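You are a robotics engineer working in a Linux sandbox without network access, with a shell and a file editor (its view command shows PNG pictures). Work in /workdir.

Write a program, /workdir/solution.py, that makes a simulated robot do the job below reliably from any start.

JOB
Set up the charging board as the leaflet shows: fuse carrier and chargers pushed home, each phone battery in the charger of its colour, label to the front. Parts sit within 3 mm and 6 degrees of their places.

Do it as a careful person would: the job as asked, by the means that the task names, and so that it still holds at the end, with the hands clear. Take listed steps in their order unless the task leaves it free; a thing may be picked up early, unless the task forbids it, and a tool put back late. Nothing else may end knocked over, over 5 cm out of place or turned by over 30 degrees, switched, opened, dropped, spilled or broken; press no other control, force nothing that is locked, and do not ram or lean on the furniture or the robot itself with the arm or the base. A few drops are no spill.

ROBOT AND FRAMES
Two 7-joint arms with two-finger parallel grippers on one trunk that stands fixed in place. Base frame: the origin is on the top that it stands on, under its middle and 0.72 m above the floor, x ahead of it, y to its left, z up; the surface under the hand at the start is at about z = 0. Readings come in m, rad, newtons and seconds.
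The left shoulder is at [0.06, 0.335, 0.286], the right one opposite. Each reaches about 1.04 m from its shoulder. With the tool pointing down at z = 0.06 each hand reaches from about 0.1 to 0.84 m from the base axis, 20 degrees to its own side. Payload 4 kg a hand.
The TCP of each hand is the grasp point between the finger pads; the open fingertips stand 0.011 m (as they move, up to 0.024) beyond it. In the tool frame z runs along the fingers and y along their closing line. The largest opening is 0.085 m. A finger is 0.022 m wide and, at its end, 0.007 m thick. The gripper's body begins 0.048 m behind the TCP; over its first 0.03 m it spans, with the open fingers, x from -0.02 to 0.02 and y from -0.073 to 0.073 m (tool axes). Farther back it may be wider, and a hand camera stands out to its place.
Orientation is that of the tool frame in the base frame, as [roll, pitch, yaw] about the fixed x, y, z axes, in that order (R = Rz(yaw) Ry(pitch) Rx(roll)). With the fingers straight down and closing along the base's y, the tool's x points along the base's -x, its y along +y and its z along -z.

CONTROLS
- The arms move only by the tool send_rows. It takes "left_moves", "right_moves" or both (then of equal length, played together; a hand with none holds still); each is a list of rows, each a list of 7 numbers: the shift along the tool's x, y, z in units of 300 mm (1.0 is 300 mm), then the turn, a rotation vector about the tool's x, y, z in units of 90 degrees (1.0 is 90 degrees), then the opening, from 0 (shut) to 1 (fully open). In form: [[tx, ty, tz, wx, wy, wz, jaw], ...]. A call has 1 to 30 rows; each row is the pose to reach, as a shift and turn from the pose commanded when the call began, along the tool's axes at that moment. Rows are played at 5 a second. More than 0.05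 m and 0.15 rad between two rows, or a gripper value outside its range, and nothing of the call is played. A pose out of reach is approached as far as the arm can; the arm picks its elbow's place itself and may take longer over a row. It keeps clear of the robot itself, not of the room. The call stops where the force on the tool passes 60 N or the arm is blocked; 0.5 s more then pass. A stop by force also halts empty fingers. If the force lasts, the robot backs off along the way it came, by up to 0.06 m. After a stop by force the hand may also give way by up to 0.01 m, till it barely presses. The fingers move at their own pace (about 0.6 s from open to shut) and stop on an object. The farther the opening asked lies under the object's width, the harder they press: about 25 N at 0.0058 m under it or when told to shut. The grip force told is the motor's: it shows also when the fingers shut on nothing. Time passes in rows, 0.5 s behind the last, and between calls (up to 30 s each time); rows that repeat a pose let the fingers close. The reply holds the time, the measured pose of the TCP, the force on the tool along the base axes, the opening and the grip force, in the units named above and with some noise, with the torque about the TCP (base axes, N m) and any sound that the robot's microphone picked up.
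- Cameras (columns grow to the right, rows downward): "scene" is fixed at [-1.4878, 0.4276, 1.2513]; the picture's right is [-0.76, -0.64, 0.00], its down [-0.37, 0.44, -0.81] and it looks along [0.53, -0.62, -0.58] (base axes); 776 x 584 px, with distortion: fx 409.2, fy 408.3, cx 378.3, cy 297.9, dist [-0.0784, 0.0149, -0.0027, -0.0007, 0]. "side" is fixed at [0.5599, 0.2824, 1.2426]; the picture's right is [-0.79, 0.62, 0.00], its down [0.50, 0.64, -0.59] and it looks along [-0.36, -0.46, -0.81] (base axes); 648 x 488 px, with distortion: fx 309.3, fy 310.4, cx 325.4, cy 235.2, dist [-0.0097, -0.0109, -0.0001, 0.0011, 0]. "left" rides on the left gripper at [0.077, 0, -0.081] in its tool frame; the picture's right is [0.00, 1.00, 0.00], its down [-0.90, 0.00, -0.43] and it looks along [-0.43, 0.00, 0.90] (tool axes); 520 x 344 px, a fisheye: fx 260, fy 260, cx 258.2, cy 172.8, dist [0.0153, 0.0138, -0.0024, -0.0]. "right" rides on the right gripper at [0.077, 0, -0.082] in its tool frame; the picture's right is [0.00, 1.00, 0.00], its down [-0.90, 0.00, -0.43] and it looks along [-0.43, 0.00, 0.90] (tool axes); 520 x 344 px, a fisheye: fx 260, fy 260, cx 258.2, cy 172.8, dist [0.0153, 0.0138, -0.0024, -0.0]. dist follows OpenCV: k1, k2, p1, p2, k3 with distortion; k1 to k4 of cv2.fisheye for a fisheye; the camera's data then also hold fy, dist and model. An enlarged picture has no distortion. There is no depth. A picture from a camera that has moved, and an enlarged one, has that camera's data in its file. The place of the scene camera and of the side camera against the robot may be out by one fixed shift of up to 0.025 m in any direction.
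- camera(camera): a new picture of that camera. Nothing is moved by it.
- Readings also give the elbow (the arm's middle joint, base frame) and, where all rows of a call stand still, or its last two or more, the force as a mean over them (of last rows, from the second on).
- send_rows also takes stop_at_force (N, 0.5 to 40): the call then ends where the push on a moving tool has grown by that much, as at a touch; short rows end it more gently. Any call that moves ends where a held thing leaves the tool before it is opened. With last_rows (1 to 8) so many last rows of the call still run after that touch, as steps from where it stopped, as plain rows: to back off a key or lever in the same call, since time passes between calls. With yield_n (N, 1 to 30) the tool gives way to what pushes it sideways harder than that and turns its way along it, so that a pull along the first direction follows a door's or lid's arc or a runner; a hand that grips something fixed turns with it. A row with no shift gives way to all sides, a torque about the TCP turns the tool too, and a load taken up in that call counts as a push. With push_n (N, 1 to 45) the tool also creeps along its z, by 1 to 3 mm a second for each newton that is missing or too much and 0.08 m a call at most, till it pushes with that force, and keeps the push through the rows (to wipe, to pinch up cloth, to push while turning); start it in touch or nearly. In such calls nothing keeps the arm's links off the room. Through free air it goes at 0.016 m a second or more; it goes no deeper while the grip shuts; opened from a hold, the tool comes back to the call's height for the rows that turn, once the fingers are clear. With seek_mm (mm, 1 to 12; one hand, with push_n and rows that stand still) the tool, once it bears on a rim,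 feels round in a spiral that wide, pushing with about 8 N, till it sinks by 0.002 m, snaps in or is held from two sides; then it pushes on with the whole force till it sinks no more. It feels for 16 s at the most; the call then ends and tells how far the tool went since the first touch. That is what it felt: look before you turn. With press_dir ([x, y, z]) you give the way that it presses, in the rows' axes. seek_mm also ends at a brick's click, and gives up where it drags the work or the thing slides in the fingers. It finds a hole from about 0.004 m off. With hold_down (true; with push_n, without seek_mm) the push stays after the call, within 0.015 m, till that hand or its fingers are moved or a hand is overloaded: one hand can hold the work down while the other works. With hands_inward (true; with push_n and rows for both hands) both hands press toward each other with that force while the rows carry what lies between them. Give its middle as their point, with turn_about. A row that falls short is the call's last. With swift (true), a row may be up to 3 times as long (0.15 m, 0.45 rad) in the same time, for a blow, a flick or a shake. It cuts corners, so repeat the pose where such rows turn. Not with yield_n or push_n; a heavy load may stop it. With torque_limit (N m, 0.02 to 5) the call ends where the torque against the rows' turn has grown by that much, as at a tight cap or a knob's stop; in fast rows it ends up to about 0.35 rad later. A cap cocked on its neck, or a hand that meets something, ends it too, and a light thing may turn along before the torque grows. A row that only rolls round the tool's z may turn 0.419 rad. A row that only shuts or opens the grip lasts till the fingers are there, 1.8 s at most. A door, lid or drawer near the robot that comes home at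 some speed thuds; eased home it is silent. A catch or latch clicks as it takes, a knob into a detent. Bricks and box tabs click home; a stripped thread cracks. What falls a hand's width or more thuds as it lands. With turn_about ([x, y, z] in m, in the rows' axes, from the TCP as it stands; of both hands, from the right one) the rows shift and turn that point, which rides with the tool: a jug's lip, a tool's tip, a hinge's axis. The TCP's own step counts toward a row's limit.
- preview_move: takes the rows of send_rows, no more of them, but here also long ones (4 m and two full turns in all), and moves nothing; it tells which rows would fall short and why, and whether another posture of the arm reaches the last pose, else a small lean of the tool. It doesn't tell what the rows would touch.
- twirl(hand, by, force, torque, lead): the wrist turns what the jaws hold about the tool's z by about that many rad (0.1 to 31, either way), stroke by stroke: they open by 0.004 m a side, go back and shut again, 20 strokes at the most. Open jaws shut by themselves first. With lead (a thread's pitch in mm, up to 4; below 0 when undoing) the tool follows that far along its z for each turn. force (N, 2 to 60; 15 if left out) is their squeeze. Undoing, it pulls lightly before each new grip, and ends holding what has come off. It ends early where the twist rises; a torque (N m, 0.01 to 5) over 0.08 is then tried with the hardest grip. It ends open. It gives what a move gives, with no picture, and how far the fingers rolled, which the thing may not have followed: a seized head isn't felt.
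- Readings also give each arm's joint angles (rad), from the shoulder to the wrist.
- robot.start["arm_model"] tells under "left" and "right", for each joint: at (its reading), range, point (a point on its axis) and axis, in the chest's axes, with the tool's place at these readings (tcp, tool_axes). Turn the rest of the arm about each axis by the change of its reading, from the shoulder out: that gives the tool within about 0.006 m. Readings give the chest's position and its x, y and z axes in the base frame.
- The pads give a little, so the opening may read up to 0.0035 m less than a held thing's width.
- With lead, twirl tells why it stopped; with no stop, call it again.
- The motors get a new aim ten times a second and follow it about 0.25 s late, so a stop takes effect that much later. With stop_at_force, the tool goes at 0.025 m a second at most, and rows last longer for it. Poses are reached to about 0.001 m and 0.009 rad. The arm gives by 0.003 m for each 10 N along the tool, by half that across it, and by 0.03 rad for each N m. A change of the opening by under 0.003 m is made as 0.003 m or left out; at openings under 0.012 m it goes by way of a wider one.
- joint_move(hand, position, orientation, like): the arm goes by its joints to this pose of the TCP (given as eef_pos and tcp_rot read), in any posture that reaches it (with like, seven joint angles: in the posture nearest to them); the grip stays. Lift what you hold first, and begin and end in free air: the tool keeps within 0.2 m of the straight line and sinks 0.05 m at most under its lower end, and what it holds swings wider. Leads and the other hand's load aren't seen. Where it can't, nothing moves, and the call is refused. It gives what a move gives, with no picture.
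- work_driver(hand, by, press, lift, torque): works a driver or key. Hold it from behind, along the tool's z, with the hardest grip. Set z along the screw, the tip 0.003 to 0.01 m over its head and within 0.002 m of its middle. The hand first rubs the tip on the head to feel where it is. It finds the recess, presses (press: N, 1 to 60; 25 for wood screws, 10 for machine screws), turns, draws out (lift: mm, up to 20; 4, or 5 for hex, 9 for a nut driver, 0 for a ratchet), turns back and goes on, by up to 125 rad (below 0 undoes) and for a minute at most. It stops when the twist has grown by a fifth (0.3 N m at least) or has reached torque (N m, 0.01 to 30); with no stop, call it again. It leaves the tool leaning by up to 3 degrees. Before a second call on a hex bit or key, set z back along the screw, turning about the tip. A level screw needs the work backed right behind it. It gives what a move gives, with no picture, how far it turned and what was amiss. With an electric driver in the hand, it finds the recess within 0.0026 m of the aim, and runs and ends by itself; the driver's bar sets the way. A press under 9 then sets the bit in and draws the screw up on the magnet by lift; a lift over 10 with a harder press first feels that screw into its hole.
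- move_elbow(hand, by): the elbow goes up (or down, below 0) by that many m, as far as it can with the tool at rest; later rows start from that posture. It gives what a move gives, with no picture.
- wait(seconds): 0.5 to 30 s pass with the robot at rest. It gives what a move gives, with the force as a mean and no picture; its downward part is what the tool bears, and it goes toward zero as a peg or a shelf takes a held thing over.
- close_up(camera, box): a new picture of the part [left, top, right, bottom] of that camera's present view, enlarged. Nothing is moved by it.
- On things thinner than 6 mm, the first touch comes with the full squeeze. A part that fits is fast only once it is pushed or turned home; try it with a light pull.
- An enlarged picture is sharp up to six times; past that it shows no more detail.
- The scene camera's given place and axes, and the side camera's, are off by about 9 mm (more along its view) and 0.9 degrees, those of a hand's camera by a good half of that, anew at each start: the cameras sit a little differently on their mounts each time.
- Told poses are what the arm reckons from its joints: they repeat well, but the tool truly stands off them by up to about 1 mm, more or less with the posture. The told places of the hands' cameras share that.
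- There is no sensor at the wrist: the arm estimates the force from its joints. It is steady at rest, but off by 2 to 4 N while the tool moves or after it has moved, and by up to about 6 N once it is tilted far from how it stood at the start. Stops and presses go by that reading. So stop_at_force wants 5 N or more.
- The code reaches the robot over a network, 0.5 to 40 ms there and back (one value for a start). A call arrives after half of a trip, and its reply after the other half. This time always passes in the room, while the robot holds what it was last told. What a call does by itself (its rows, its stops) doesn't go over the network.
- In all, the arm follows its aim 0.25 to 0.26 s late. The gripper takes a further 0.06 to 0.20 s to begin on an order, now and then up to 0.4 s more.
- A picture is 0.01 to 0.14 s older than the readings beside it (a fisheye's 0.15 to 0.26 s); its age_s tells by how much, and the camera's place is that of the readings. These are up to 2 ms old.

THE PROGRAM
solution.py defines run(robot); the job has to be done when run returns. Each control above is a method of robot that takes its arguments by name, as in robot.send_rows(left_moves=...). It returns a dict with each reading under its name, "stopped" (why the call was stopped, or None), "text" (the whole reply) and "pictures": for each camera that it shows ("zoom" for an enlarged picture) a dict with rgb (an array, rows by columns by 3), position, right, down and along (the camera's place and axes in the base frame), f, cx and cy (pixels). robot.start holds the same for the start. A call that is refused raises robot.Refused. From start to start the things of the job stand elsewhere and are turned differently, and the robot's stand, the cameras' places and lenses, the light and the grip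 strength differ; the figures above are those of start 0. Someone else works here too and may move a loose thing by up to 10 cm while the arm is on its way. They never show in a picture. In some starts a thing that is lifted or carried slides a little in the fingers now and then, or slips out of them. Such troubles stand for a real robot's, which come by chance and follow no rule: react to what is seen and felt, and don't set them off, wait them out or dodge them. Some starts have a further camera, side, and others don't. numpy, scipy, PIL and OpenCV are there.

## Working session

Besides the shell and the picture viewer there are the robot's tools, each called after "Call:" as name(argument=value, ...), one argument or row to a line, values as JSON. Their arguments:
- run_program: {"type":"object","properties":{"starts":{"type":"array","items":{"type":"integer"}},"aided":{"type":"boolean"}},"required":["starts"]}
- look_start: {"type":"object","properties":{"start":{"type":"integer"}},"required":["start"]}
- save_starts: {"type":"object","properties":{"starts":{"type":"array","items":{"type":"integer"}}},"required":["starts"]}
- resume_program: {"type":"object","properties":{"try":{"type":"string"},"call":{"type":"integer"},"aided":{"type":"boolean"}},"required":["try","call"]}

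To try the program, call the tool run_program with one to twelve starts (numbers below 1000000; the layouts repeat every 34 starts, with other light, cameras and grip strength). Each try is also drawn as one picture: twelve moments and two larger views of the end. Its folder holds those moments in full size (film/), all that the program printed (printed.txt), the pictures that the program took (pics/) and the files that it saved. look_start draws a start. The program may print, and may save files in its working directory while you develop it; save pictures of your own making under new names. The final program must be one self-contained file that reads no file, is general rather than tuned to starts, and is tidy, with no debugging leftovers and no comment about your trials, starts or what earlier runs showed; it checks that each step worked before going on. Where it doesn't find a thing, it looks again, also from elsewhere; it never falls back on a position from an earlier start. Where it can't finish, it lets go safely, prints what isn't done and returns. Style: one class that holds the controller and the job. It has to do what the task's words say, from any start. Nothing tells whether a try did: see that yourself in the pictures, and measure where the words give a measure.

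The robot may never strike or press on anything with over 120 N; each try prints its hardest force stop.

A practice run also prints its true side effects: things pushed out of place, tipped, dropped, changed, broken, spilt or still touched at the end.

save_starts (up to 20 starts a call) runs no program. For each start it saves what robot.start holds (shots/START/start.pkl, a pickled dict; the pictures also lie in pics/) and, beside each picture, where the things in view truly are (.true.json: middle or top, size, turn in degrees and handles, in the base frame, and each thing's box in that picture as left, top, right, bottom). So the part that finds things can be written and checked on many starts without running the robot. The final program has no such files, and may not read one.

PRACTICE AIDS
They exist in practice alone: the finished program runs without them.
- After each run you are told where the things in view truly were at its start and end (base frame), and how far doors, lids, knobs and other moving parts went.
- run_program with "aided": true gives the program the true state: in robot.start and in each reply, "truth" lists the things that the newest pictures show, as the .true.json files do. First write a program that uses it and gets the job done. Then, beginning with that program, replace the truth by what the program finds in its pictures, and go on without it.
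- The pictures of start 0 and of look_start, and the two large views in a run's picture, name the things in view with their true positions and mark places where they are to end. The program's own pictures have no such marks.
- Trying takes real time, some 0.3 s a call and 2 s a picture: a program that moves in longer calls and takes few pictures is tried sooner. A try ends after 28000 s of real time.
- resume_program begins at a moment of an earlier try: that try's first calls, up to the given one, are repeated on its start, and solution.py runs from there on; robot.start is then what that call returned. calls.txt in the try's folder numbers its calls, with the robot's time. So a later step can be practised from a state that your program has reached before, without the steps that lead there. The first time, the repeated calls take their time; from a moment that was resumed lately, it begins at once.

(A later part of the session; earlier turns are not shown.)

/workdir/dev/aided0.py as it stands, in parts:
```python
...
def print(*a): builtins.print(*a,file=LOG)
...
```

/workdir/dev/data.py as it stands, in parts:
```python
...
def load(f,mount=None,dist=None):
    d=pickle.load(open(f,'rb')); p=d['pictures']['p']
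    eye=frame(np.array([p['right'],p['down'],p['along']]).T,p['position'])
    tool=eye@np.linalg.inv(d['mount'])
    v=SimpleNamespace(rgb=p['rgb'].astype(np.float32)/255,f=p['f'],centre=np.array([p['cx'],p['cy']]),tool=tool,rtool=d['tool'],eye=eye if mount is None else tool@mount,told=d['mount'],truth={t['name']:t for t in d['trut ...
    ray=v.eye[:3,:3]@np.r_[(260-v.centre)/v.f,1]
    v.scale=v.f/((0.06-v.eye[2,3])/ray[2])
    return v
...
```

```bash
cd /workdir && cat dev/v1.py && cat dev/ex4.py && cat dev/data.py
```

```text
from v0 import *
import itertools
HUES={'red':(358,11,0.45),'orange':(23,9,0.68),'yellow':(48,10,0.5),'green':(128,30,0.33),'blue':(219,18,0.42)}
def shape(proud,*blocks):
    """Rounded blocks (centre, size, corner radius in mm, is of the part's colour), with points along their edges."""
    edges=[]
    for index,(centre,size,radius,_) in enumerate(blocks):
        core=np.array(size)/2-radius
        for along,(a,b) in zip(np.eye(3),((Y,Z),(Z,X),(X,Y))):
            count=int(np.clip(round(core@along/1.3),0,10))
            for s,t,i in itertools.product((1,-1),(1,-1),range(count)):
                point=centre+core*(s*a+t*b+along*(2*i+1-count)/count*0.92)
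                edges.append([*point*MM,*along,*s*a,*t*b,radius*MM,index])
    edges=np.array(edges)
    return SimpleNamespace(proud=proud*MM,centres=np.array([b[0] for b in blocks])*MM,halves=np.array([b[1] for b in blocks])*MM/2,radii=np.array([b[2] for b in blocks])*MM,
        painted=np.array([b[3] for b in blocks],bool),points=edges[:,:3],along=edges[:,3:6],faces=(edges[:,6:9],edges[:,9:12]),radius=edges[:,12:13],owner=edges[:,13].astype(int))
DIMS={'charger':[((0,0,0),(54,46,22),3,1),((8,0,18),(13.6,42,14),0,1),((8,0,25),(9.4,37.7,0.1),0,1),((11.1,0,-22.5),(8,4,23),0,0),((-11.1,11.1,-20),(4,6.4,18),0,0),((-11.1,-11.1,-20),(4,6.4,18),0,0)],
 'battery':[((0,0,0),(6,34,53),1,1),((-3,0,7.7),(0.1,29.2,31.5),0,0)],
 'fuse':[((0,0,0),(16,22,14),1.5,1),((0,0,-15),(6.4,6.4,20),3.1,0)]}
PROUD={'charger':12,'battery':10,'fuse':7.5}
SHAPES={k:shape(PROUD[k],*v) for k,v in DIMS.items()}
def ramp(value,low,high): return np.clip((value-low)/(high-low),0,1)
def likeness(view,colour):
    if colour not in view.maps:
        rgb=cv2.GaussianBlur(view.rgb,(0,0),0.8)
        hue,saturation,value=cv2.split(cv2.cvtColor(rgb,cv2.COLOR_RGB2HSV))
        if colour=='black':
            small=cv2.resize(value,None,fx=0.25,fy=0.25,interpolation=cv2.INTER_AREA); size=int(36*MM*view.scale/4)|1
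            ground=cv2.medianBlur((small*255).astype(np.uint8),2*size+1).astype(np.float32)/255
            like=ramp(value/(cv2.resize(ground,value.shape[::-1])+0.01),0.8,0.55)*ramp(saturation,0.6,0.4)
        else:
            middle,spread,vivid=HUES[colour]
            like=ramp(np.abs((hue-middle+180)%360-180),spread+4,spread-2)*ramp(saturation,vivid-0.12,vivid+0.05)*ramp(value,0.04,0.1)
        view.maps[colour]=like.astype(np.float32)
    return view.maps[colour]
def layers(view,colour,reach):
    if (colour,reach) not in view.maps:
        stack=np.dstack([np.log(view.rgb+0.08),likeness(view,colour)])
        view.maps[colour,reach]=cv2.GaussianBlur(stack,(0,0),max(0.6,reach*view.scale/10))
    return view.maps[colour,reach]
def crossings(origin,direction,halves):
    """Where rays enter and leave boxes about the origin."""
    direction=np.where(np.abs(direction)<1e-9,1e-9,direction)
    middle,span=-origin/direction,halves/np.abs(direction)
    enter,leave=(middle-span).max(-1),(middle+span).min(-1)
    return np.where(enter<leave,enter,np.inf)
def outline(body,pose,view,others):
    eye=carry(inv(pose),view.eye[:3,3]); ray=unit(body.points-eye); a,b=body.faces
    normal=unit(np.cross(body.along,ray)); normal*=np.sign(dot(normal,a+b))[:,None]
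    rim=(dot(normal,a)>=0)&(dot(normal,b)>=0)
    crease=(dot(ray,a)<-0.1)&(dot(ray,b)<-0.1)&(body.radius[:,0]<1.2*MM)
    keep=rim|crease
    points=(body.points+body.radius*np.where(rim[:,None],normal,(a+b)*0.707))[keep]
    normal,rim,owner=normal[keep],rim[keep],body.owner[keep]
    enter=crossings(eye-body.centres,(points-eye)[:,None],body.halves-0.25*body.radii[:,None])
    enter[np.arange(len(points)),owner]=np.inf
    seen=enter.min(axis=1)>1-0.6*MM/norm(eye)
    beside=crossings(eye-body.centres,(points+normal*1.2*MM-eye)[:,None],body.halves-0.2*body.radii[:,None])
    outer=rim&body.painted[owner]&~np.isfinite(beside[:,body.painted]).any(axis=1)
    points,normal=carry(pose,points),normal@pose[:3,:3].T
    if abs(pose[2,2])>0.9: seen&=points[:,2]>pose[2,3]-body.proud
    if others is not None:
        poses,halves=others
        start=np.einsum('bij,bi->bj',poses[:,:3,:3],view.eye[:3,3]-poses[:,:3,3])
        heading=np.einsum('bij,ni->nbj',poses[:,:3,:3],points-view.eye[:3,3])
        seen&=crossings(start,heading,halves).min(axis=1)>1
    pixel=project(view,points)
    seen&=np.all((pixel>4)&(pixel<np.array(view.rgb.shape[1::-1])-5),axis=1)
    return points[seen],normal[seen],outer[seen],np.nonzero(keep)[0][seen]
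TAPS=np.linspace(-1,1,15)
def find_edges(view,colour,points,normal,outer,reach):
    line=project(view,points[:,None]+normal[:,None]*TAPS[:,None]*reach).astype(np.float32)
    profile=cv2.remap(layers(view,colour,reach),line[...,0],line[...,1],cv2.INTER_LINEAR,borderMode=cv2.BORDER_REPLICATE)
    change=profile[:,:-2]-profile[:,2:]
    contrast=norm(change[...,:3],axis=2)
    like=np.pad(profile[...,3],((0,0),(2,2)),'edge')
    fall=np.maximum(0,like[:,:-6]-like[:,6:])
    if reach>2.5*MM: strength=np.where(outer[:,None],np.maximum(0,change[...,3]),contrast*0.3)
    else: strength=contrast*np.where(outer[:,None],0.3+1.5*fall,1)
    best=np.argmax((strength*np.exp(-TAPS[1:-1]**2))[:,1:-1],axis=1)+1
    before,peak,after=(strength[np.arange(len(best)),best+i] for i in(-1,0,1))
    curve=np.maximum(2*peak-before-after,1e-6)
    offset=(TAPS[1:-1][best]+np.clip((after-before)/(2*curve),-0.7,0.7)*(TAPS[1]-TAPS[0]))*reach
    return offset,ramp(peak,0.03,0.2)*(peak>=np.maximum(before,after)*0.9),fall[np.arange(len(best)),best]
def refine(body,colour,views,pose,reaches,others=None,prior=None):
    for reach in np.array(reaches)*MM:
        rows,offsets,weights,scores=[],[],[],[]
        for view in views:
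            points,normal,outer,_=outline(body,pose,view,others)
            if len(points)<5: continue
            offset,weight,fall=find_edges(view,colour,points,normal,outer,reach)
            rows.append(np.c_[normal,np.cross(points-pose[:3,3],normal)]); offsets.append(offset); weights.append(weight*np.where(outer,1,0.5))
            scores.append(np.c_[weight*np.where(outer,ramp(fall,0,0.3),1),np.where(outer,1,0.5)])
        if not rows: return pose,0.0
        rows,offsets,weights,scores=map(np.concatenate,(rows,offsets,weights,scores))
        step=np.zeros(6); damping=np.diag([0.3]*3+[0.3*0.02**2]*3)
        for _ in range(4):
            trust=weights/(1+((offsets-rows@step)/(0.2*reach))**2)
            step=np.linalg.solve(rows.T*trust@rows+damping,rows.T*trust@offsets)
        pose=frame(turn(step[3:])@pose[:3,:3],pose[:3,3]+step[:3])
    close=np.exp(-((offsets-rows@step)/(0.3*reach))**2)
    return pose,np.average(close*scores[:,0],weights=scores[:,1])
UPRIGHTS=[np.eye(3),turn(Y*np.pi/2),turn(-Y*np.pi/2),turn(X*np.pi/2),turn(-X*np.pi/2),turn(Y*np.pi)]
def recognise(body,colour,views,place,others=None):
    tries=[(frame(turn(Z*yaw)@rest,place),0) for rest in UPRIGHTS for yaw in np.arange(12)*np.pi/6]
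    for keep,reaches in((72,(14,14,8)),(20,(8,8,4,4)),(6,(4,2,2,1.2,1.2))):
        tries=sorted((refine(body,colour,views,pose,reaches,others) for pose,_ in tries[:keep]),key=lambda t:-t[1])
    return tries
def blobs(view,colour,least,most):
    mask=(likeness(view,colour)>0.5).astype(np.uint8)
    found=[]
    for contour in cv2.findContours(mask,cv2.RETR_EXTERNAL,cv2.CHAIN_APPROX_SIMPLE)[0]:
        m=cv2.moments(cv2.convexHull(contour))
        if least<m['m00']/(view.scale*MM)**2<most: found.append([m['m10']/m['m00'],m['m01']/m['m00']])
    return np.reshape(found,(-1,2))
def meet(first,a,second,b):
    """Points where rays through pixels of two pictures nearly meet."""
    u,v=rays(first,a)[:,None],rays(second,b)[None]; gap=second.eye[:3,3]-first.eye[:3,3]
    n=np.cross(u,v); nn=dot(n,n)+1e-9
    p=first.eye[:3,3]+u*(dot(np.cross(gap,v),n)/nn)[...,None]; q=second.eye[:3,3]+v*(dot(np.cross(gap,u),n)/nn)[...,None]
    return ((p+q)/2).reshape(-1,3),norm(p-q,axis=-1).ravel()
def run(robot):
    c=C(robot); log('colour')
    T={t['name']:t for t in robot.start['truth']}
    for h in SIDE: c.jm(h,frame(DOWN,[0.36,0.33*SIDE[h],0.28]))
    def eye(h,E,R=DOWN): return frame(R,np.array(E)-R@c.mount[h][:3,3])
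    for h in('right','left'):
        s=SIDE[h]; k=h[0]
        for i,y in enumerate({'right':(-0.38,-0.24,-0.10),'left':(0.32,0.18,0.04)}[h]):
            c.go(h,eye(h,[0.23,y,0.30])); c.snap(h,f's{k}{i}',[0.36,y,0.02],0.18)
        S=np.array([0.46,-0.01,0.06])
        for i,(y,d,R) in enumerate([(0.03,0.25,DOWN),(-0.04,0.17,turn(Y*0.4)@DOWN),(0.10,0.17,turn(-X*s*0.5)@DOWN),(0.0,0.18,turn(X*s*0.45)@turn(-Y*0.3)@DOWN),(0.03,0.18,turn(-Y*0.5)@turn(Z*s*1.5)@DOWN),(0.07,0.19,turn(Z*s*3.0)@DOWN),(0.0,0.19,turn(Z*s*1.5)@DOWN),(0.10,0.17,DOWN)]):
            P=S+[0,y*s,0]; c.go(h,c.at(h,P,R,d)); c.snap(h,f'c{k}{i}',P,d*0.5)
        if h=='right':
            c.go(h,frame(turn(-Y*0.5)@DOWN,[0.44,-0.1,0.22])); c.snap(h,'leaf0',[0.62,-0.15,0.05],0.12); c.snap(h,'leaf1',[0.65,-0.05,0.1],0.2)
        for name in {'right':('fuse carrier','red phone battery','orange phone battery'),'left':('yellow charger','orange charger')}[h]:
            r=robot.camera(camera='scene') if name not in T else None
            if r: T.update({t['name']:t for t in r['truth']})
            P=np.array(T[name]['centre']); n=name[0]+name.split()[-1][0]
            for i,o in enumerate([(-0.09,-0.07,0.18),(-0.09,0.07,0.18),(-0.077,0,0.135)]):
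                c.go(h,eye(h,P+o)); c.snap(h,f'p{n}{i}',P,0.065)
        c.go(h,frame(DOWN,[0.36,0.33*s,0.28]))
import pickle,numpy as np
from types import SimpleNamespace
from v0 import frame
np.set_printoptions(precision=2,suppress=True,linewidth=170)
def load(f,mount=None,dist=None):
    d=pickle.load(open(f,'rb')); p=d['pictures']['p']
    eye=frame(np.array([p['right'],p['down'],p['along']]).T,p['position'])
    tool=eye@np.linalg.inv(d['mount'])
    v=SimpleNamespace(rgb=p['rgb'].astype(np.float32)/255,f=p['f'],centre=np.array([p['cx'],p['cy']]),tool=tool,rtool=d['tool'],eye=eye if mount is None else tool@mount,told=d['mount'],truth={t['name']:t for t in d['truth'] or []},width=d['width'],hand=d['hand'],maps={})
    ray=v.eye[:3,:3]@np.r_[(260-v.centre)/v.f,1]
    v.scale=v.f/((0.06-v.eye[2,3])/ray[2])
    return v
S=[3,6,15,19]
def draw(v,body,pose,others=None,crop=None,reach=0.0012,colour=None,size=400):
    import cv2
    from v1 import outline,project,find_edges
    im=(v.rgb[:,:,::-1]*255).astype(np.uint8); c=project(v,pose[:3,3]); r=(crop or 0.045)*v.f/((pose[:3,3]-v.eye[:3,3])@v.eye[:3,2]); k=size/2/r
    im=cv2.warpAffine(im,np.array([[k,0,size/2-k*c[0]],[0,k,size/2-k*c[1]]]),(size,size),flags=cv2.INTER_CUBIC)
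    p,n,o,_=outline(body,pose,v,others)
    for q,oo in zip((project(v,p)-c)*k+size/2,o): cv2.circle(im,(int(round(q[0]*8)),int(round(q[1]*8))),10,(255,0,255) if oo else (255,255,0),-1,cv2.LINE_AA,3)
    return im
def brief(T):
    from scipy.spatial.transform import Rotation
    return '%s %s'%(np.round(T[:3,3]*1000,1),np.round(Rotation.from_matrix(T[:3,:3]).as_euler('xyz',degrees=True),1))
```

```bash
cd /workdir && cat dev/aided0.py && cat dev/t_fit.py && cat dev/t_cal.py && cat dev/mont.py
```

```text
import numpy as np, pickle, cv2
from scipy.spatial.transform import Rotation as Rot
DOWN=np.array([[-1.,0,0],[0,1,0],[0,0,-1]])
def rz(a): return Rot.from_euler('z',a).as_matrix()
def ry(a): return Rot.from_euler('y',a).as_matrix()
def rx(a): return Rot.from_euler('x',a).as_matrix()
class B:
    def __init__(s,robot):
        s.r=robot; s.last=robot.start; s.jaw={}; s.n=0; s.mount={}; s.lens={}
        for h in('left','right'):
            s.jaw[h]=min(1,s.last[h+'_grip_width']/0.085)
            if h in s.last.get('pictures',{}): p=s.last['pictures'][h]
            else:
                p=robot.camera(camera=h)['pictures'][h]
            t,R=s.pose(h)
            C=np.array([p['right'],p['down'],p['along']]).T
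            s.mount[h]=(R.T@(p['position']-t),R.T@C); s.lens[h]=p
    def pose(s,h):
        return np.array(s.last[h+'_eef_pos'],float),Rot.from_euler('xyz',s.last[h+'_tcp_rot']).as_matrix()
    def show(s,h,tag):
        L=s.last
        print(tag,h,'t',L['clock'],L[h+'_eef_pos'],L[h+'_tcp_rot'],'F',L[h+'_force'],'T',L[h+'_wrist_torque'],'w',L[h+'_grip_width'],L[h+'_grip_force'],'j7',L[h+'_joint angles'][6],L['stopped'])
        ex=[l for l in L['text'].split('\n') if not l.startswith(('left_','right_','chest','clock','left joints','right joints'))]
        if ex: print('    ',ex)
    def go(s,h,p=None,R=None,jaw=None,step=0.045,hold=0,**kw):
        p0,R0=s.pose(h)
        p=p0 if p is None else np.array(p,float); R=R0 if R is None else R
        jaw=s.jaw[h] if jaw is None else jaw
        rv=Rot.from_matrix(R0.T@R).as_rotvec(); d=R0.T@(p-p0)
        j7=s.last[h+'_joint angles'][6]*(1 if h=='right' else -1)
        if abs(rv[2])>1.5 and abs(j7-rv[2])>3.0 and abs(j7-rv[2]+np.sign(rv[2])*2*np.pi)<3.0:
            a=np.linalg.norm(rv); rv=rv*(a-2*np.pi)/a
        n=int(max(1,np.ceil(np.linalg.norm(d)/step),np.ceil(np.linalg.norm(rv)/0.14)))
        if n+hold>30:
            s.go(h,(p+p0)/2,R0@Rot.from_rotvec(rv/2).as_matrix(),jaw,step,**kw)
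            return s.go(h,p,R,jaw,step,hold,**kw)
        rows=[list(d*(i+1)/n/0.3)+list(rv*(i+1)/n/(np.pi/2))+[jaw] for i in range(n)]
        rows+= [rows[-1]]*hold
        rows=[[float(v) for v in r] for r in rows]
        s.last=s.r.send_rows(**{h+'_moves':rows},**kw)
        s.jaw[h]=jaw
        s.show(h,'go %s'%np.round(p,4))
        return s.last
    def snap(s,cam,name,box=None):
        r=s.r.camera(camera=cam) if box is None else s.r.close_up(camera=cam,box=[float(b) for b in box])
        r={**s.last,**r}
        p=r['pictures'][cam if box is None else 'zoom']
        r['hand']=cam
        pickle.dump(r,open(name+'.pkl','wb'))
        return p
    def zoom(s,h,name,P,rad):
        t,R=s.pose(h); ct,cR=s.mount[h]
        q=cR.T@(R.T@(np.array(P)-t)-ct); L=s.lens[h]
        th=np.arctan2(np.hypot(q[0],q[1]),q[2]); u=np.array([L['cx'],L['cy']])+L['f']*th*q[:2]/max(1e-9,np.hypot(q[0],q[1]))
        r=L['f']*rad/np.linalg.norm(q)
        box=[max(0,u[0]-r),max(0,u[1]-r),min(519,u[0]+r),min(343,u[1]+r)]
        return s.snap(h,name,box)
    def view(s,h,P,R,d,off=0.0,**kw):
        ct,cR=s.mount[h]
        q=np.array([0,np.sin(off),np.cos(off)])*d
        s.go(h,np.array(P)-R@(ct+cR@q),R,hold=1,**kw)
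    def rel(s,h,d=(0,0,0),jaw=None,n=1,hold=0,tag='rel',**kw):
        p0,R0=s.pose(h); d=R0.T@np.array(d,float); jaw=s.jaw[h] if jaw is None else jaw
        rows=[[float(v) for v in list(d*(i+1)/n/0.3)+[0,0,0,jaw]] for i in range(n)]
        rows+=[rows[-1]]*hold
        s.last=s.r.send_rows(**{h+'_moves':rows},**kw); s.jaw[h]=jaw
        s.show(h,tag+' %s'%kw)
        return s.last
    def truth(s,name):
        r=s.r.camera(camera='scene')
        for t in r['truth']:
            if name in t['name']: print('   TRUTH',t['name'],t['centre'],t['yaw'],t['tilt'],t['foot_top_z'])
class A(B):
    def show(s,h,tag):
        L=s.last
        T={t['name']:t for t in L['truth']}
        ch=[]
        for k,t in T.items():
            if 'yaw' not in t: continue
            o=s.T.get(k)
            if o and k!=s.cur and (np.linalg.norm(np.subtract(t['centre'],o['centre']))>0.0025 or abs(t['yaw']-o['yaw'])>3): ch.append((k,o['centre'],t['centre'],t['yaw'],t['tilt']))
            s.T[k]=t
        t=T.get(s.cur)
        ex=[l for l in L['text'].split('\n') if not l.startswith(('left_','right_','chest','clock','left joints','right joints'))]
        print(L['clock'],tag[:28],h[0],L[h+'_eef_pos'],'Fz',L[h+'_force'][2],'w',L[h+'_grip_width'],L[h+'_grip_force'],s.cur,t and (np.round((np.array(t['centre'])-L[h+'_eef_pos'])*1000).tolist(),t['yaw'],t['tilt']),[e[:60] for e in ex] or '',('CHANGED %s'%ch) if ch else '')
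    def see(s,h):
        r=s.r.camera(camera=h); s.last={**s.last,**r}; s.show(h,'see')
import builtins
LOG=open('log.txt','w',buffering=1)
def print(*a): builtins.print(*a,file=LOG)
def run(robot):
    b=A(robot); b.T={t['name']:t for t in robot.start['truth']}; b.cur=None
    order=['red','yellow','green','blue','orange']
    jobs=[('right','fuse carrier',0.028,0.42,-0.196,0,0.061)]
    jobs+=[('left',c+' charger',0.019,0.68,0.122-0.066*order.index(c),0,0.069) for c in ['yellow','red','orange','blue','green']]
    jobs+=[('right',c+' phone battery',0.028,0.55,0.122-0.066*order.index(c),0.008,0.111) for c in ['yellow','red','orange','blue','green']]
    last=None
    for h,name,dz,jaw,y,dx,z in jobs:
        if last and last!=h: b.go(last,[0.36,0.3 if last=='left' else -0.33,0.25],DOWN)
        last=h; b.cur=name
        for attempt in range(4):
            t=b.T[name]; c=np.array(t['centre'])
            b.go(h,[c[0],c[1],0.2],DOWN,jaw=jaw)
            b.see(h)
            t=b.T[name]; c=np.array(t['centre'])
            if t['tilt']>20 and 'fuse' not in name: print('TIPPED',t); break
            a=np.radians(t['yaw']+90)
            if 'fuse' in name: a=(a+np.pi/2)%np.pi-np.pi/2
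            if 'fuse' in name and a>0.4: a-=np.pi
            R=rz(a)@DOWN
            lying=t['tilt']>45
            g=c+[0,0,0.019 if lying else dz]
            b.go(h,g+[0,0,0.045],R)
            if np.linalg.norm(np.array(b.T[name]['centre'])-c)>0.003: print('MOVED',c,b.T[name]); continue
            b.go(h,g,R,step=0.02)
            if np.linalg.norm(np.array(b.T[name]['centre'])-c)>0.003: print('MOVED LATE',c,b.T[name]); b.rel(h,[0,0,0.1],n=3); continue
            b.rel(h,jaw=0)
            b.rel(h,[0,0,0.03],n=3)
            b.go(h,[c[0],c[1],0.19],R)
            if lying:
                b.go(h,[0.5,-0.33,0.19],DOWN); b.go(h,[0.5,-0.33,0.04],DOWN); b.rel(h,jaw=jaw); b.rel(h,[0,0,0.15],n=4); break
            b.go(h,[0.4595+dx,y,0.19],DOWN)
            if np.linalg.norm(np.array(b.T[name]['centre'])-b.last[h+'_eef_pos'])>0.06: print('DROPPED',b.T[name]); continue
            off=np.array(b.T[name]['centre'])-b.last[h+'_eef_pos']
            g=np.array([0.4595+dx,y,z])-off
            b.go(h,g+[0,0,0.028],DOWN)
            if np.linalg.norm(np.array(b.T[name]['centre'])-b.last[h+'_eef_pos'])>0.06: print('DROPPED LATE',b.T[name]); b.rel(h,[0,0,0.08],n=3); continue
            g=np.array([0.4595+dx,y,z])-np.array(b.T[name]['centre'])+b.last[h+'_eef_pos']; b.go(h,g+[0,0,0.028],DOWN)
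            b.rel(h,[0,0,-0.03],n=3,stop_at_force=8)
            if b.T[name]['centre'][2]>z+0.012: b.rel(h,push_n=12,seek_mm=4)
            b.rel(h,push_n=28 if dx==0 else 10,hold=8)
            b.rel(h,jaw=jaw-0.03)
            b.rel(h,[0,0,0.19-g[2]],n=3)
            break
import time,warnings; warnings.simplefilter('ignore')
from v1 import *
from data import *
from mont import mont
cal=pickle.load(open('dev/cal.pkl','rb')); ims=[]; out={}
for s in S:
  for n,k,kind,col,name in(('fc','r','fuse','black','fuse carrier'),('rb','r','battery','red','red phone battery'),('ob','r','battery','orange','orange phone battery'),('yc','l','charger','yellow','yellow charger'),('oc','l','charger','orange','orange charger')):
    vs=[load(f'runs/015_start{s}/p{n}{i}.pkl',cal[s,k][0]) for i in range(3)]
    t=time.time(); tr=vs[0].truth[name]
    P,gap=meet(vs[0],blobs(vs[0],col,100,6000),vs[1],blobs(vs[1],col,100,6000))
    if not len(P): print(s,n,'no blob'); continue
    g=P[np.argmin(np.linalg.norm(P-tr['centre'],axis=1))]
    r=recognise(SHAPES[kind],col,vs[:2],g)
    T,sc=refine(SHAPES[kind],col,vs,r[0][0],(2,1.2,1.2))
    out[s,n]=T
    print(s,n,len(P),np.round(g*1000),brief(T),'%.2f'%sc,np.array([x[1] for x in r]),tr['centre'],tr['yaw']+90,tr['tilt'],'%.1fs'%(time.time()-t))
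    ims.append(draw(vs[2 if s!=6 else 0],SHAPES[kind],T,crop=0.026 if kind=='fuse' else 0.04,size=330))
mont(ims,5,330); pickle.dump(out,open('dev/poses.pkl','wb'))
import time
from v0 import *
from data import *
out={}
for s in S:
  for k in 'rl':
    vs=[load(f'runs/015_start{s}/c{k}{i}.pkl') for i in range(8)]
    t=time.time()
    strip,votes,n=match_strip([load(f'runs/015_start{s}/s{k}2.pkl')],0.06)
    (m,b),step,ns,r=calibrate(vs,vs[0].told,strip)
    out[s,k]=m,b
    print(s,k,'%.1f/%d'%(votes,n),step[:6]*1000,'strip',b[:3,3]*1000,'%.2f'%np.degrees(np.arctan2(b[1,0],b[0,0])),ns,r.std(0)*1000,'%.1fs'%(time.time()-t))
print(np.array([np.linalg.norm((np.linalg.inv(v.rtool)@v.tool)[:3,3]) for v in vs])*1000,np.array([np.linalg.norm(Rotation.from_matrix((np.linalg.inv(v.rtool)@v.tool)[:3,:3]).as_rotvec()) for v in vs])*1000)
pickle.dump(out,open('dev/cal.pkl','wb'))
import sys,pickle,cv2,numpy as np,glob
def img(f):
    if f.endswith('.pkl'):
        r=pickle.load(open(f,'rb')); return list(r['pictures'].values())[0]['rgb'][:,:,::-1]
    return cv2.imread(f)
def mont(ims,cols=3,size=520,out='/tmp/m.png',names=None):
    rows=(len(ims)+cols-1)//cols
    W=np.zeros((rows*size,cols*size,3),np.uint8)
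    for i,im in enumerate(ims):
        s=size/max(im.shape[:2]); im=cv2.resize(im,None,fx=s,fy=s,interpolation=cv2.INTER_AREA if s<1 else cv2.INTER_CUBIC) if s!=1 else im.copy()
        if names: cv2.putText(im,names[i],(4,16),0,0.5,(0,255,255),1)
        im=im[:size,:size]
        W[i//cols*size:i//cols*size+im.shape[0],i%cols*size:i%cols*size+im.shape[1]]=im
    cv2.imwrite(out,W)
if __name__=='__main__':
    cols,size=int(sys.argv[1]),int(sys.argv[2])
    fs=sys.argv[3:]
    mont([img(f) for f in fs],cols,size,names=[f.split('/')[-1][:-4] for f in fs])
```

View /workdir/start0/pics/000_side.png

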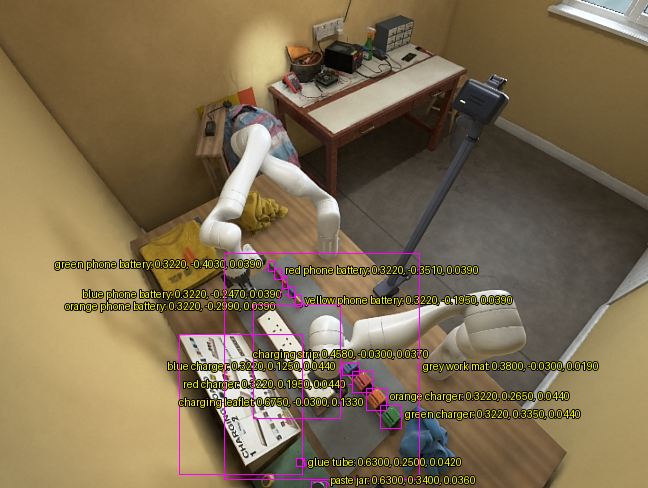

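```bash
cd /workdir && python3 dev/mont.py 4 390 runs/015_start6/sr0.pkl runs/015_start6/sr1.pkl runs/015_start6/sr2.pkl runs/015_start6/leaf0.pkl runs/015_start6/sl0.pkl runs/015_start6/sl1.pkl runs/015_start6/sl2.pkl runs/015_start6/leaf1.pkl runs/015_start6/pfc0.pkl runs/015_start6/prb0.pkl runs/015_start6/pyc0.pkl runs/015_start6/cl0.pkl; ls runs/015_start6; cat runs/015_start6/calls.txt | head -20; head -c 1500 runs/015_start6/log.txt
```

```text
calls.txt
cl0.pkl
cl1.pkl
cl2.pkl
cl3.pkl
cl4.pkl
cl5.pkl
cl6.pkl
cl7.pkl
cr0.pkl
cr1.pkl
cr2.pkl
cr3.pkl
cr4.pkl
cr5.pkl
cr6.pkl
cr7.pkl
film
film.png
leaf0.pkl
leaf1.pkl
log.txt
pfc0.pkl
pfc1.pkl
pfc2.pkl
pics
pob0.pkl
pob1.pkl
pob2.pkl
poc0.pkl
poc1.pkl
poc2.pkl
prb0.pkl
prb1.pkl
prb2.pkl
printed.txt
pyc0.pkl
pyc1.pkl
pyc2.pkl
sl0.pkl
sl1.pkl
sl2.pkl
solution.py
sr0.pkl
sr1.pkl
sr2.pkl
1 3.5 s joint_move
2 6.0 s joint_move
3 7.7 s send_rows
4 7.8 s close_up
5 9.7 s send_rows
6 9.8 s close_up
7 11.7 s send_rows
8 11.8 s close_up
9 13.7 s send_rows
10 13.8 s close_up
11 15.7 s send_rows
12 15.7 s close_up
13 18.0 s send_rows
14 18.1 s close_up
15 20.8 s send_rows
16 20.9 s close_up
17 24.6 s send_rows
18 24.6 s close_up
19 28.2 s send_rows
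20 28.2 s close_up
colour
3.5 jm left [0.36 0.33 0.28] err 0.4 0.003 q [-1.26  0.33 -1.56  1.9   0.34  1.25  2.73] mine [-1.35  0.28 -1.65  1.93  0.29  1.24  2.74] []
6.0 jm right [ 0.36 -0.33  0.28] err 0.3 0.003 q [-1.26  0.33 -1.57  1.91  0.35  1.25  2.72] mine [-1.35  0.28 -1.65  1.93  0.29  1.24  2.74] []
7.7 go right [ 0.307 -0.38   0.219] err 0.6 0.003 q [-1.52  0.44 -1.71  2.16  0.5   1.1   2.7 ] mine [-1.63  0.36 -1.79  2.19  0.4   1.07  2.77] []
9.7 go right [ 0.307 -0.24   0.219] err 0.5 0.002 q [-0.96  0.25 -1.5   2.14  0.3   1.01  2.44] mine [-1.06  0.22 -1.62  2.16  0.26  1.01  2.43] []
11.7 go right [ 0.307 -0.1    0.219] err 0.6 0.003 q [-0.16  0.41 -1.19  1.95  0.43  1.08  1.92] mine [-0.05  0.29 -1.    1.97  0.28  1.03  2.06] []
13.7 go right [ 0.43  -0.04   0.205] err 0.8 0.008 q [ 0.08  0.68 -1.    1.56  0.6   1.23  1.96] mine [ 0.31  0.53 -0.56  1.58  0.3   1.12  2.21] []
15.7 go right [0.492 0.03  0.125] err 0.7 0.002 q [ 0.3   1.18 -0.92  0.82  0.52  1.66  2.22] mine [ 0.46  1.05 -0.34  0.84  0.05  1.6   2.45] []
18.0 go right [ 0.464 -0.145  0.123] err 1.2 0.005 q [-0.64  0.95 -1.23  1.94  0.66  0.68  2.34] mine [-0.04  0.55 -0.19  1.96 -0.66  0.69 -2.74] []
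20.8 go right [0.436 0.024 0.13 ] err 1.0 0.006 q [ 0.71  0.9  -0.63  1.36  0.92  1.47  1.67] mine [ 0.83  0.84 -0.4   1.37  0.77  1.37  1.75] []
24.6 go right [ 0.421 -0.04   0.131] err 0.9 0.005 q [ 0.83  0.46 -0.14  2.1   1.08  0.52 -0.25] mine [ 0.51  0.52 -0.6   2.09  1.25  0.75 -0.38] []
28.2 go right [ 0.465 -
```

View /tmp/m.png

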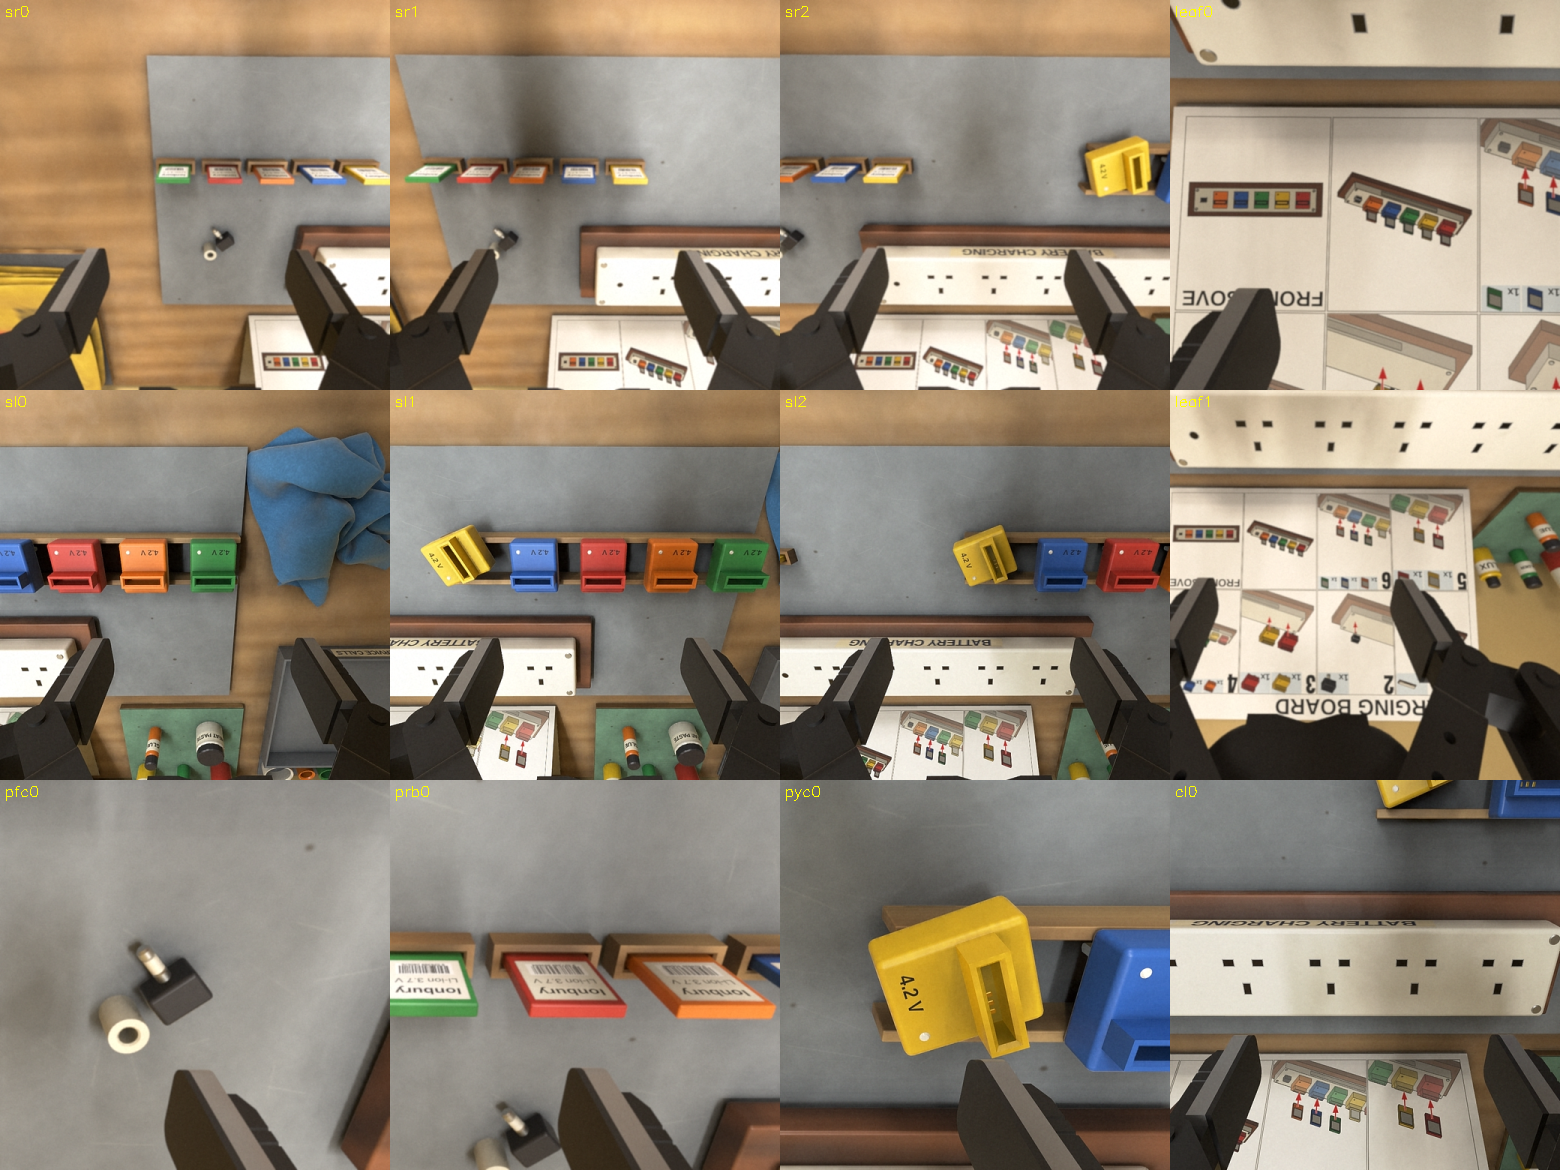

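```bash
cd /workdir && python3 - <<'E'
import json,glob,collections
d=collections.defaultdict(list)
for f in glob.glob('shots/*/pics/*.true.json'):
    j=json.load(open(f)); L=j if isinstance(j,list) else j.get('things',j.get('truth'))
    for t in L:
        if 'centre' in t and 'charger' not in t['name'] and 'battery' not in t['name']: d[t['name']].append((*t['centre'],*(t.get('foot_top_z') or (0,0)),*t.get('size',(0,0,0))))
import numpy as np
for k,v in d.items():
    v=np.array(v); print(k,len(v),np.round(v.min(0),3),np.round(v.max(0)[:5],3))
print(L[0])
E
grep -n "" runs/011_start9/log.txt | cut -c1-200 | sed -n 8,34p
```

```text
fuse carrier 159 [ 0.409 -0.378  0.02   0.012  0.028  0.022  0.016  0.032] [ 0.467 -0.344  0.03   0.014  0.046]
charging strip 159 [ 0.458 -0.03   0.037  0.012  0.062  0.43   0.11   0.05 ] [ 0.458 -0.03   0.037  0.012  0.062]
charging leaflet 159 [ 0.664 -0.081  0.133  0.     0.265  0.42   0.193  0.265] [ 0.678 -0.03   0.133  0.     0.265]
grey work mat 159 [ 0.38  -0.03   0.019  0.     0.037  0.8    0.34   0.037] [ 0.38  -0.03   0.019  0.     0.037]
glue tube 155 [0.63  0.25  0.042 0.012 0.072 0.02  0.02  0.06 ] [0.63  0.25  0.042 0.012 0.072]
flux bottle 8 [0.735 0.227 0.047 0.012 0.082 0.032 0.032 0.07 ] [0.735 0.227 0.047 0.012 0.082]
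paste jar 107 [0.63  0.34  0.036 0.012 0.06  0.044 0.044 0.048] [0.63  0.34  0.036 0.012 0.06 ]
folded yellow t-shirt 4 [ 0.615 -0.72   0.041  0.032  0.051  0.286  0.372  0.02 ] [ 0.615 -0.72   0.041  0.032  0.051]
{'name': 'red phone battery', 'centre': [0.322, -0.351, 0.039], 'size': [0.034, 0.006, 0.053], 'yaw': -90.0, 'tilt': 0, 'foot_top_z': [0.012, 0.065], 'box': [-31, 75, -4, 90]}
8:7.9 go [ 0.4595 -0.196   0.19  ] r [0.4598, -0.1957, 0.1896] Fz -0.5 w 0.022 33.1 fuse carrier ([0.0, -0.0, -28.0], -90.0, 0)  
9:9.0 go [ 0.4593 -0.1957  0.1166] r [0.4588, -0.195, 0.1166] Fz -0.3 w 0.022 33.0 fuse carrier ([0.0, 0.0, -28.0], -90.0, 1)  
10:9.7 go [ 0.4593 -0.196   0.1166] r [0.4591, -0.1966, 0.1165] Fz -0.7 w 0.022 32.4 fuse carrier ([-0.0, -0.0, -28.0], -90.0, 1)  
11:11.6 rel {'stop_at_force': 8} r [0.4597, -0.1963, 0.0942] Fz 0.8 w 0.022 32.5 fuse carrier ([0.0, 0.0, -27.0], -90.0, 1) ['stopped in row 3 (right hand): the force on the tool changed'] 
12:13.9 rel {'push_n': 28} r [0.4599, -0.1958, 0.0879] Fz 27.4 w 0.022 32.7 fuse carrier ([0.0, -0.0, -27.0], -90.0, 0) ['heard: snap'] 
13:15.6 rel {} r [0.4599, -0.1958, 0.0883] Fz 0.1 w 0.0328 0.0 fuse carrier ([0.0, -0.0, -27.0], -90.0, 0)  
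14:16.7 rel {} r [0.4604, -0.1967, 0.1779] Fz -0.9 w 0.0328 0.1 fuse carrier ([-0.0, 1.0, -117.0], -90.0, 0)  
15:18.4 go [ 0.36 -0.33  0.25] r [0.3596, -0.3297, 0.25] Fz -1.1 w 0.0328 0.0 fuse carrier ([100.0, 134.0, -189.0], -90.0, 0)  
16:20.1 go [0.322 0.055 0.2  ] l [0.3219, 0.0549, 0.1999] Fz 1.2 w 0.0584 0.1 yellow charger ([0.0, 0.0, -156.0], -90.0, 0)  
17:20.1 see l [0.3219, 0.0549, 0.1999] Fz 1.2 w 0.0584 0.1 yellow charger ([0.0, 0.0, -156.0], -90.0, 0) ['taken'] 
18:21.3 go [0.322 0.055 0.108] l [0.3219, 0.0551, 0.1077] Fz 0.8 w 0.0584 0.2 yellow charger ([0.0, -0.0, -64.0], -90.0, 0)  
19:22.4 go [0.322 0.055 0.063] l [0.3224, 0.0551, 0.0631] Fz 1.0 w 0.0584 0.2 yellow charger ([-0.0, -0.0, -19.0], -90.0, 0)  
20:24.0 rel {} l [0.3224, 0.055, 0.0634] Fz 1.5 w 0.046 32.8 yellow charger ([-0.0, 0.0, -19.0], -90.0, 0)  
21:25.1 rel {} l [0.3223, 0.0551, 0.0934] Fz -0.6 w 0.046 32.7 yellow charger ([-0.0, -0.0, -19.0], -90.0, 0)  
22:26.2 go [0.322 0.055 0.19 ] l [0.3217, 0.0554, 0.1899] Fz -1.2 w 0.046 33.1 yellow charger ([0.0, -0.0, -26.0], -90.0, 0)  
23:27.5 go [0.4595 0.056  0.19  ] l [0.46, 0.0556, 0.1898] Fz -0.8 w 0.046 32.3 yellow charger ([-1.0, 0.0, -33.0], -90.0, 1)  
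24:28.6 go [0.4605 0.0556 0.1298] l [0.4602, 0.0559, 0.13] Fz -0.6 w 0.046 32.3 yellow charger ([-0.0, 0.0, -33.0], -90.0, 1)  
25:29.3 go [0.4597 0.0559 0.13  ] l [0.4603, 0.0559, 0.1304] Fz -0.4 w 0.046 32.7 yellow charger ([-0.0, 0.0, -32.0], -90.0, 1)  
26:31.0 rel {'stop_at_force': 8} l [0.4607, 0.0559, 0.1107] Fz -3.3 w 0.046 32.5 yellow charger ([-1.0, 0.0, -33.0], -90.0, 0) ['stopped in row 3 (left hand): the force on the tool changed '] 
27:33.3 rel {'push_n': 28} l [0.4605, 0.0558, 0.1007] Fz 27.2 w 0.046 33.1 yellow charger ([-1.0, 0.0, -33.0], -90.0, 0) ['heard: snap'] 
28:34.6 rel {} l [0.4602, 0.0559, 0.0998] Fz 0.4 w 0.0548 0.1 yellow charger ([-0.0, 0.0, -31.0], -90.0, 0)  
29:35.8 rel {} l [0.4598, 0.0557, 0.1746] Fz -1.3 w 0.0548 0.0 yellow charger ([0.0, 0.0, -106.0], -90.0, 0)  
30:37.4 go [0.322 0.195 0.2  ] l [0.3221, 0.1943, 0.1994] Fz 0.8 w 0.058 0.1 red charger ([-0.0, 1.0, -155.0], -90.0, 0)  
31:37.4 see l [0.3221, 0.1943, 0.1994] Fz 0.8 w 0.058 0.1 red charger ([-0.0, 1.0, -155.0], -90.0, 0) ['taken'] 
32:38.5 go [0.322 0.195 0.108] l [0.3219, 0.1951, 0.1085] Fz -0.6 w 0.058 0.2 red charger ([0.0, -0.0, -64.0], -90.0, 0)  
33:39.6 go [0.322 0.195 0.063] l [0.3225, 0.1949, 0.0624] Fz 1.1 w 0.058 0.0 red charger ([-1.0, 0.0, -18.0], -90.0, 0)  
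34:41.2 rel {} l [0.3221, 0.1952, 0.0627] Fz 1.0 w 0.046 32.4 red charger ([-0.0, -0.0, -19.0], -90.0, 0)  
```

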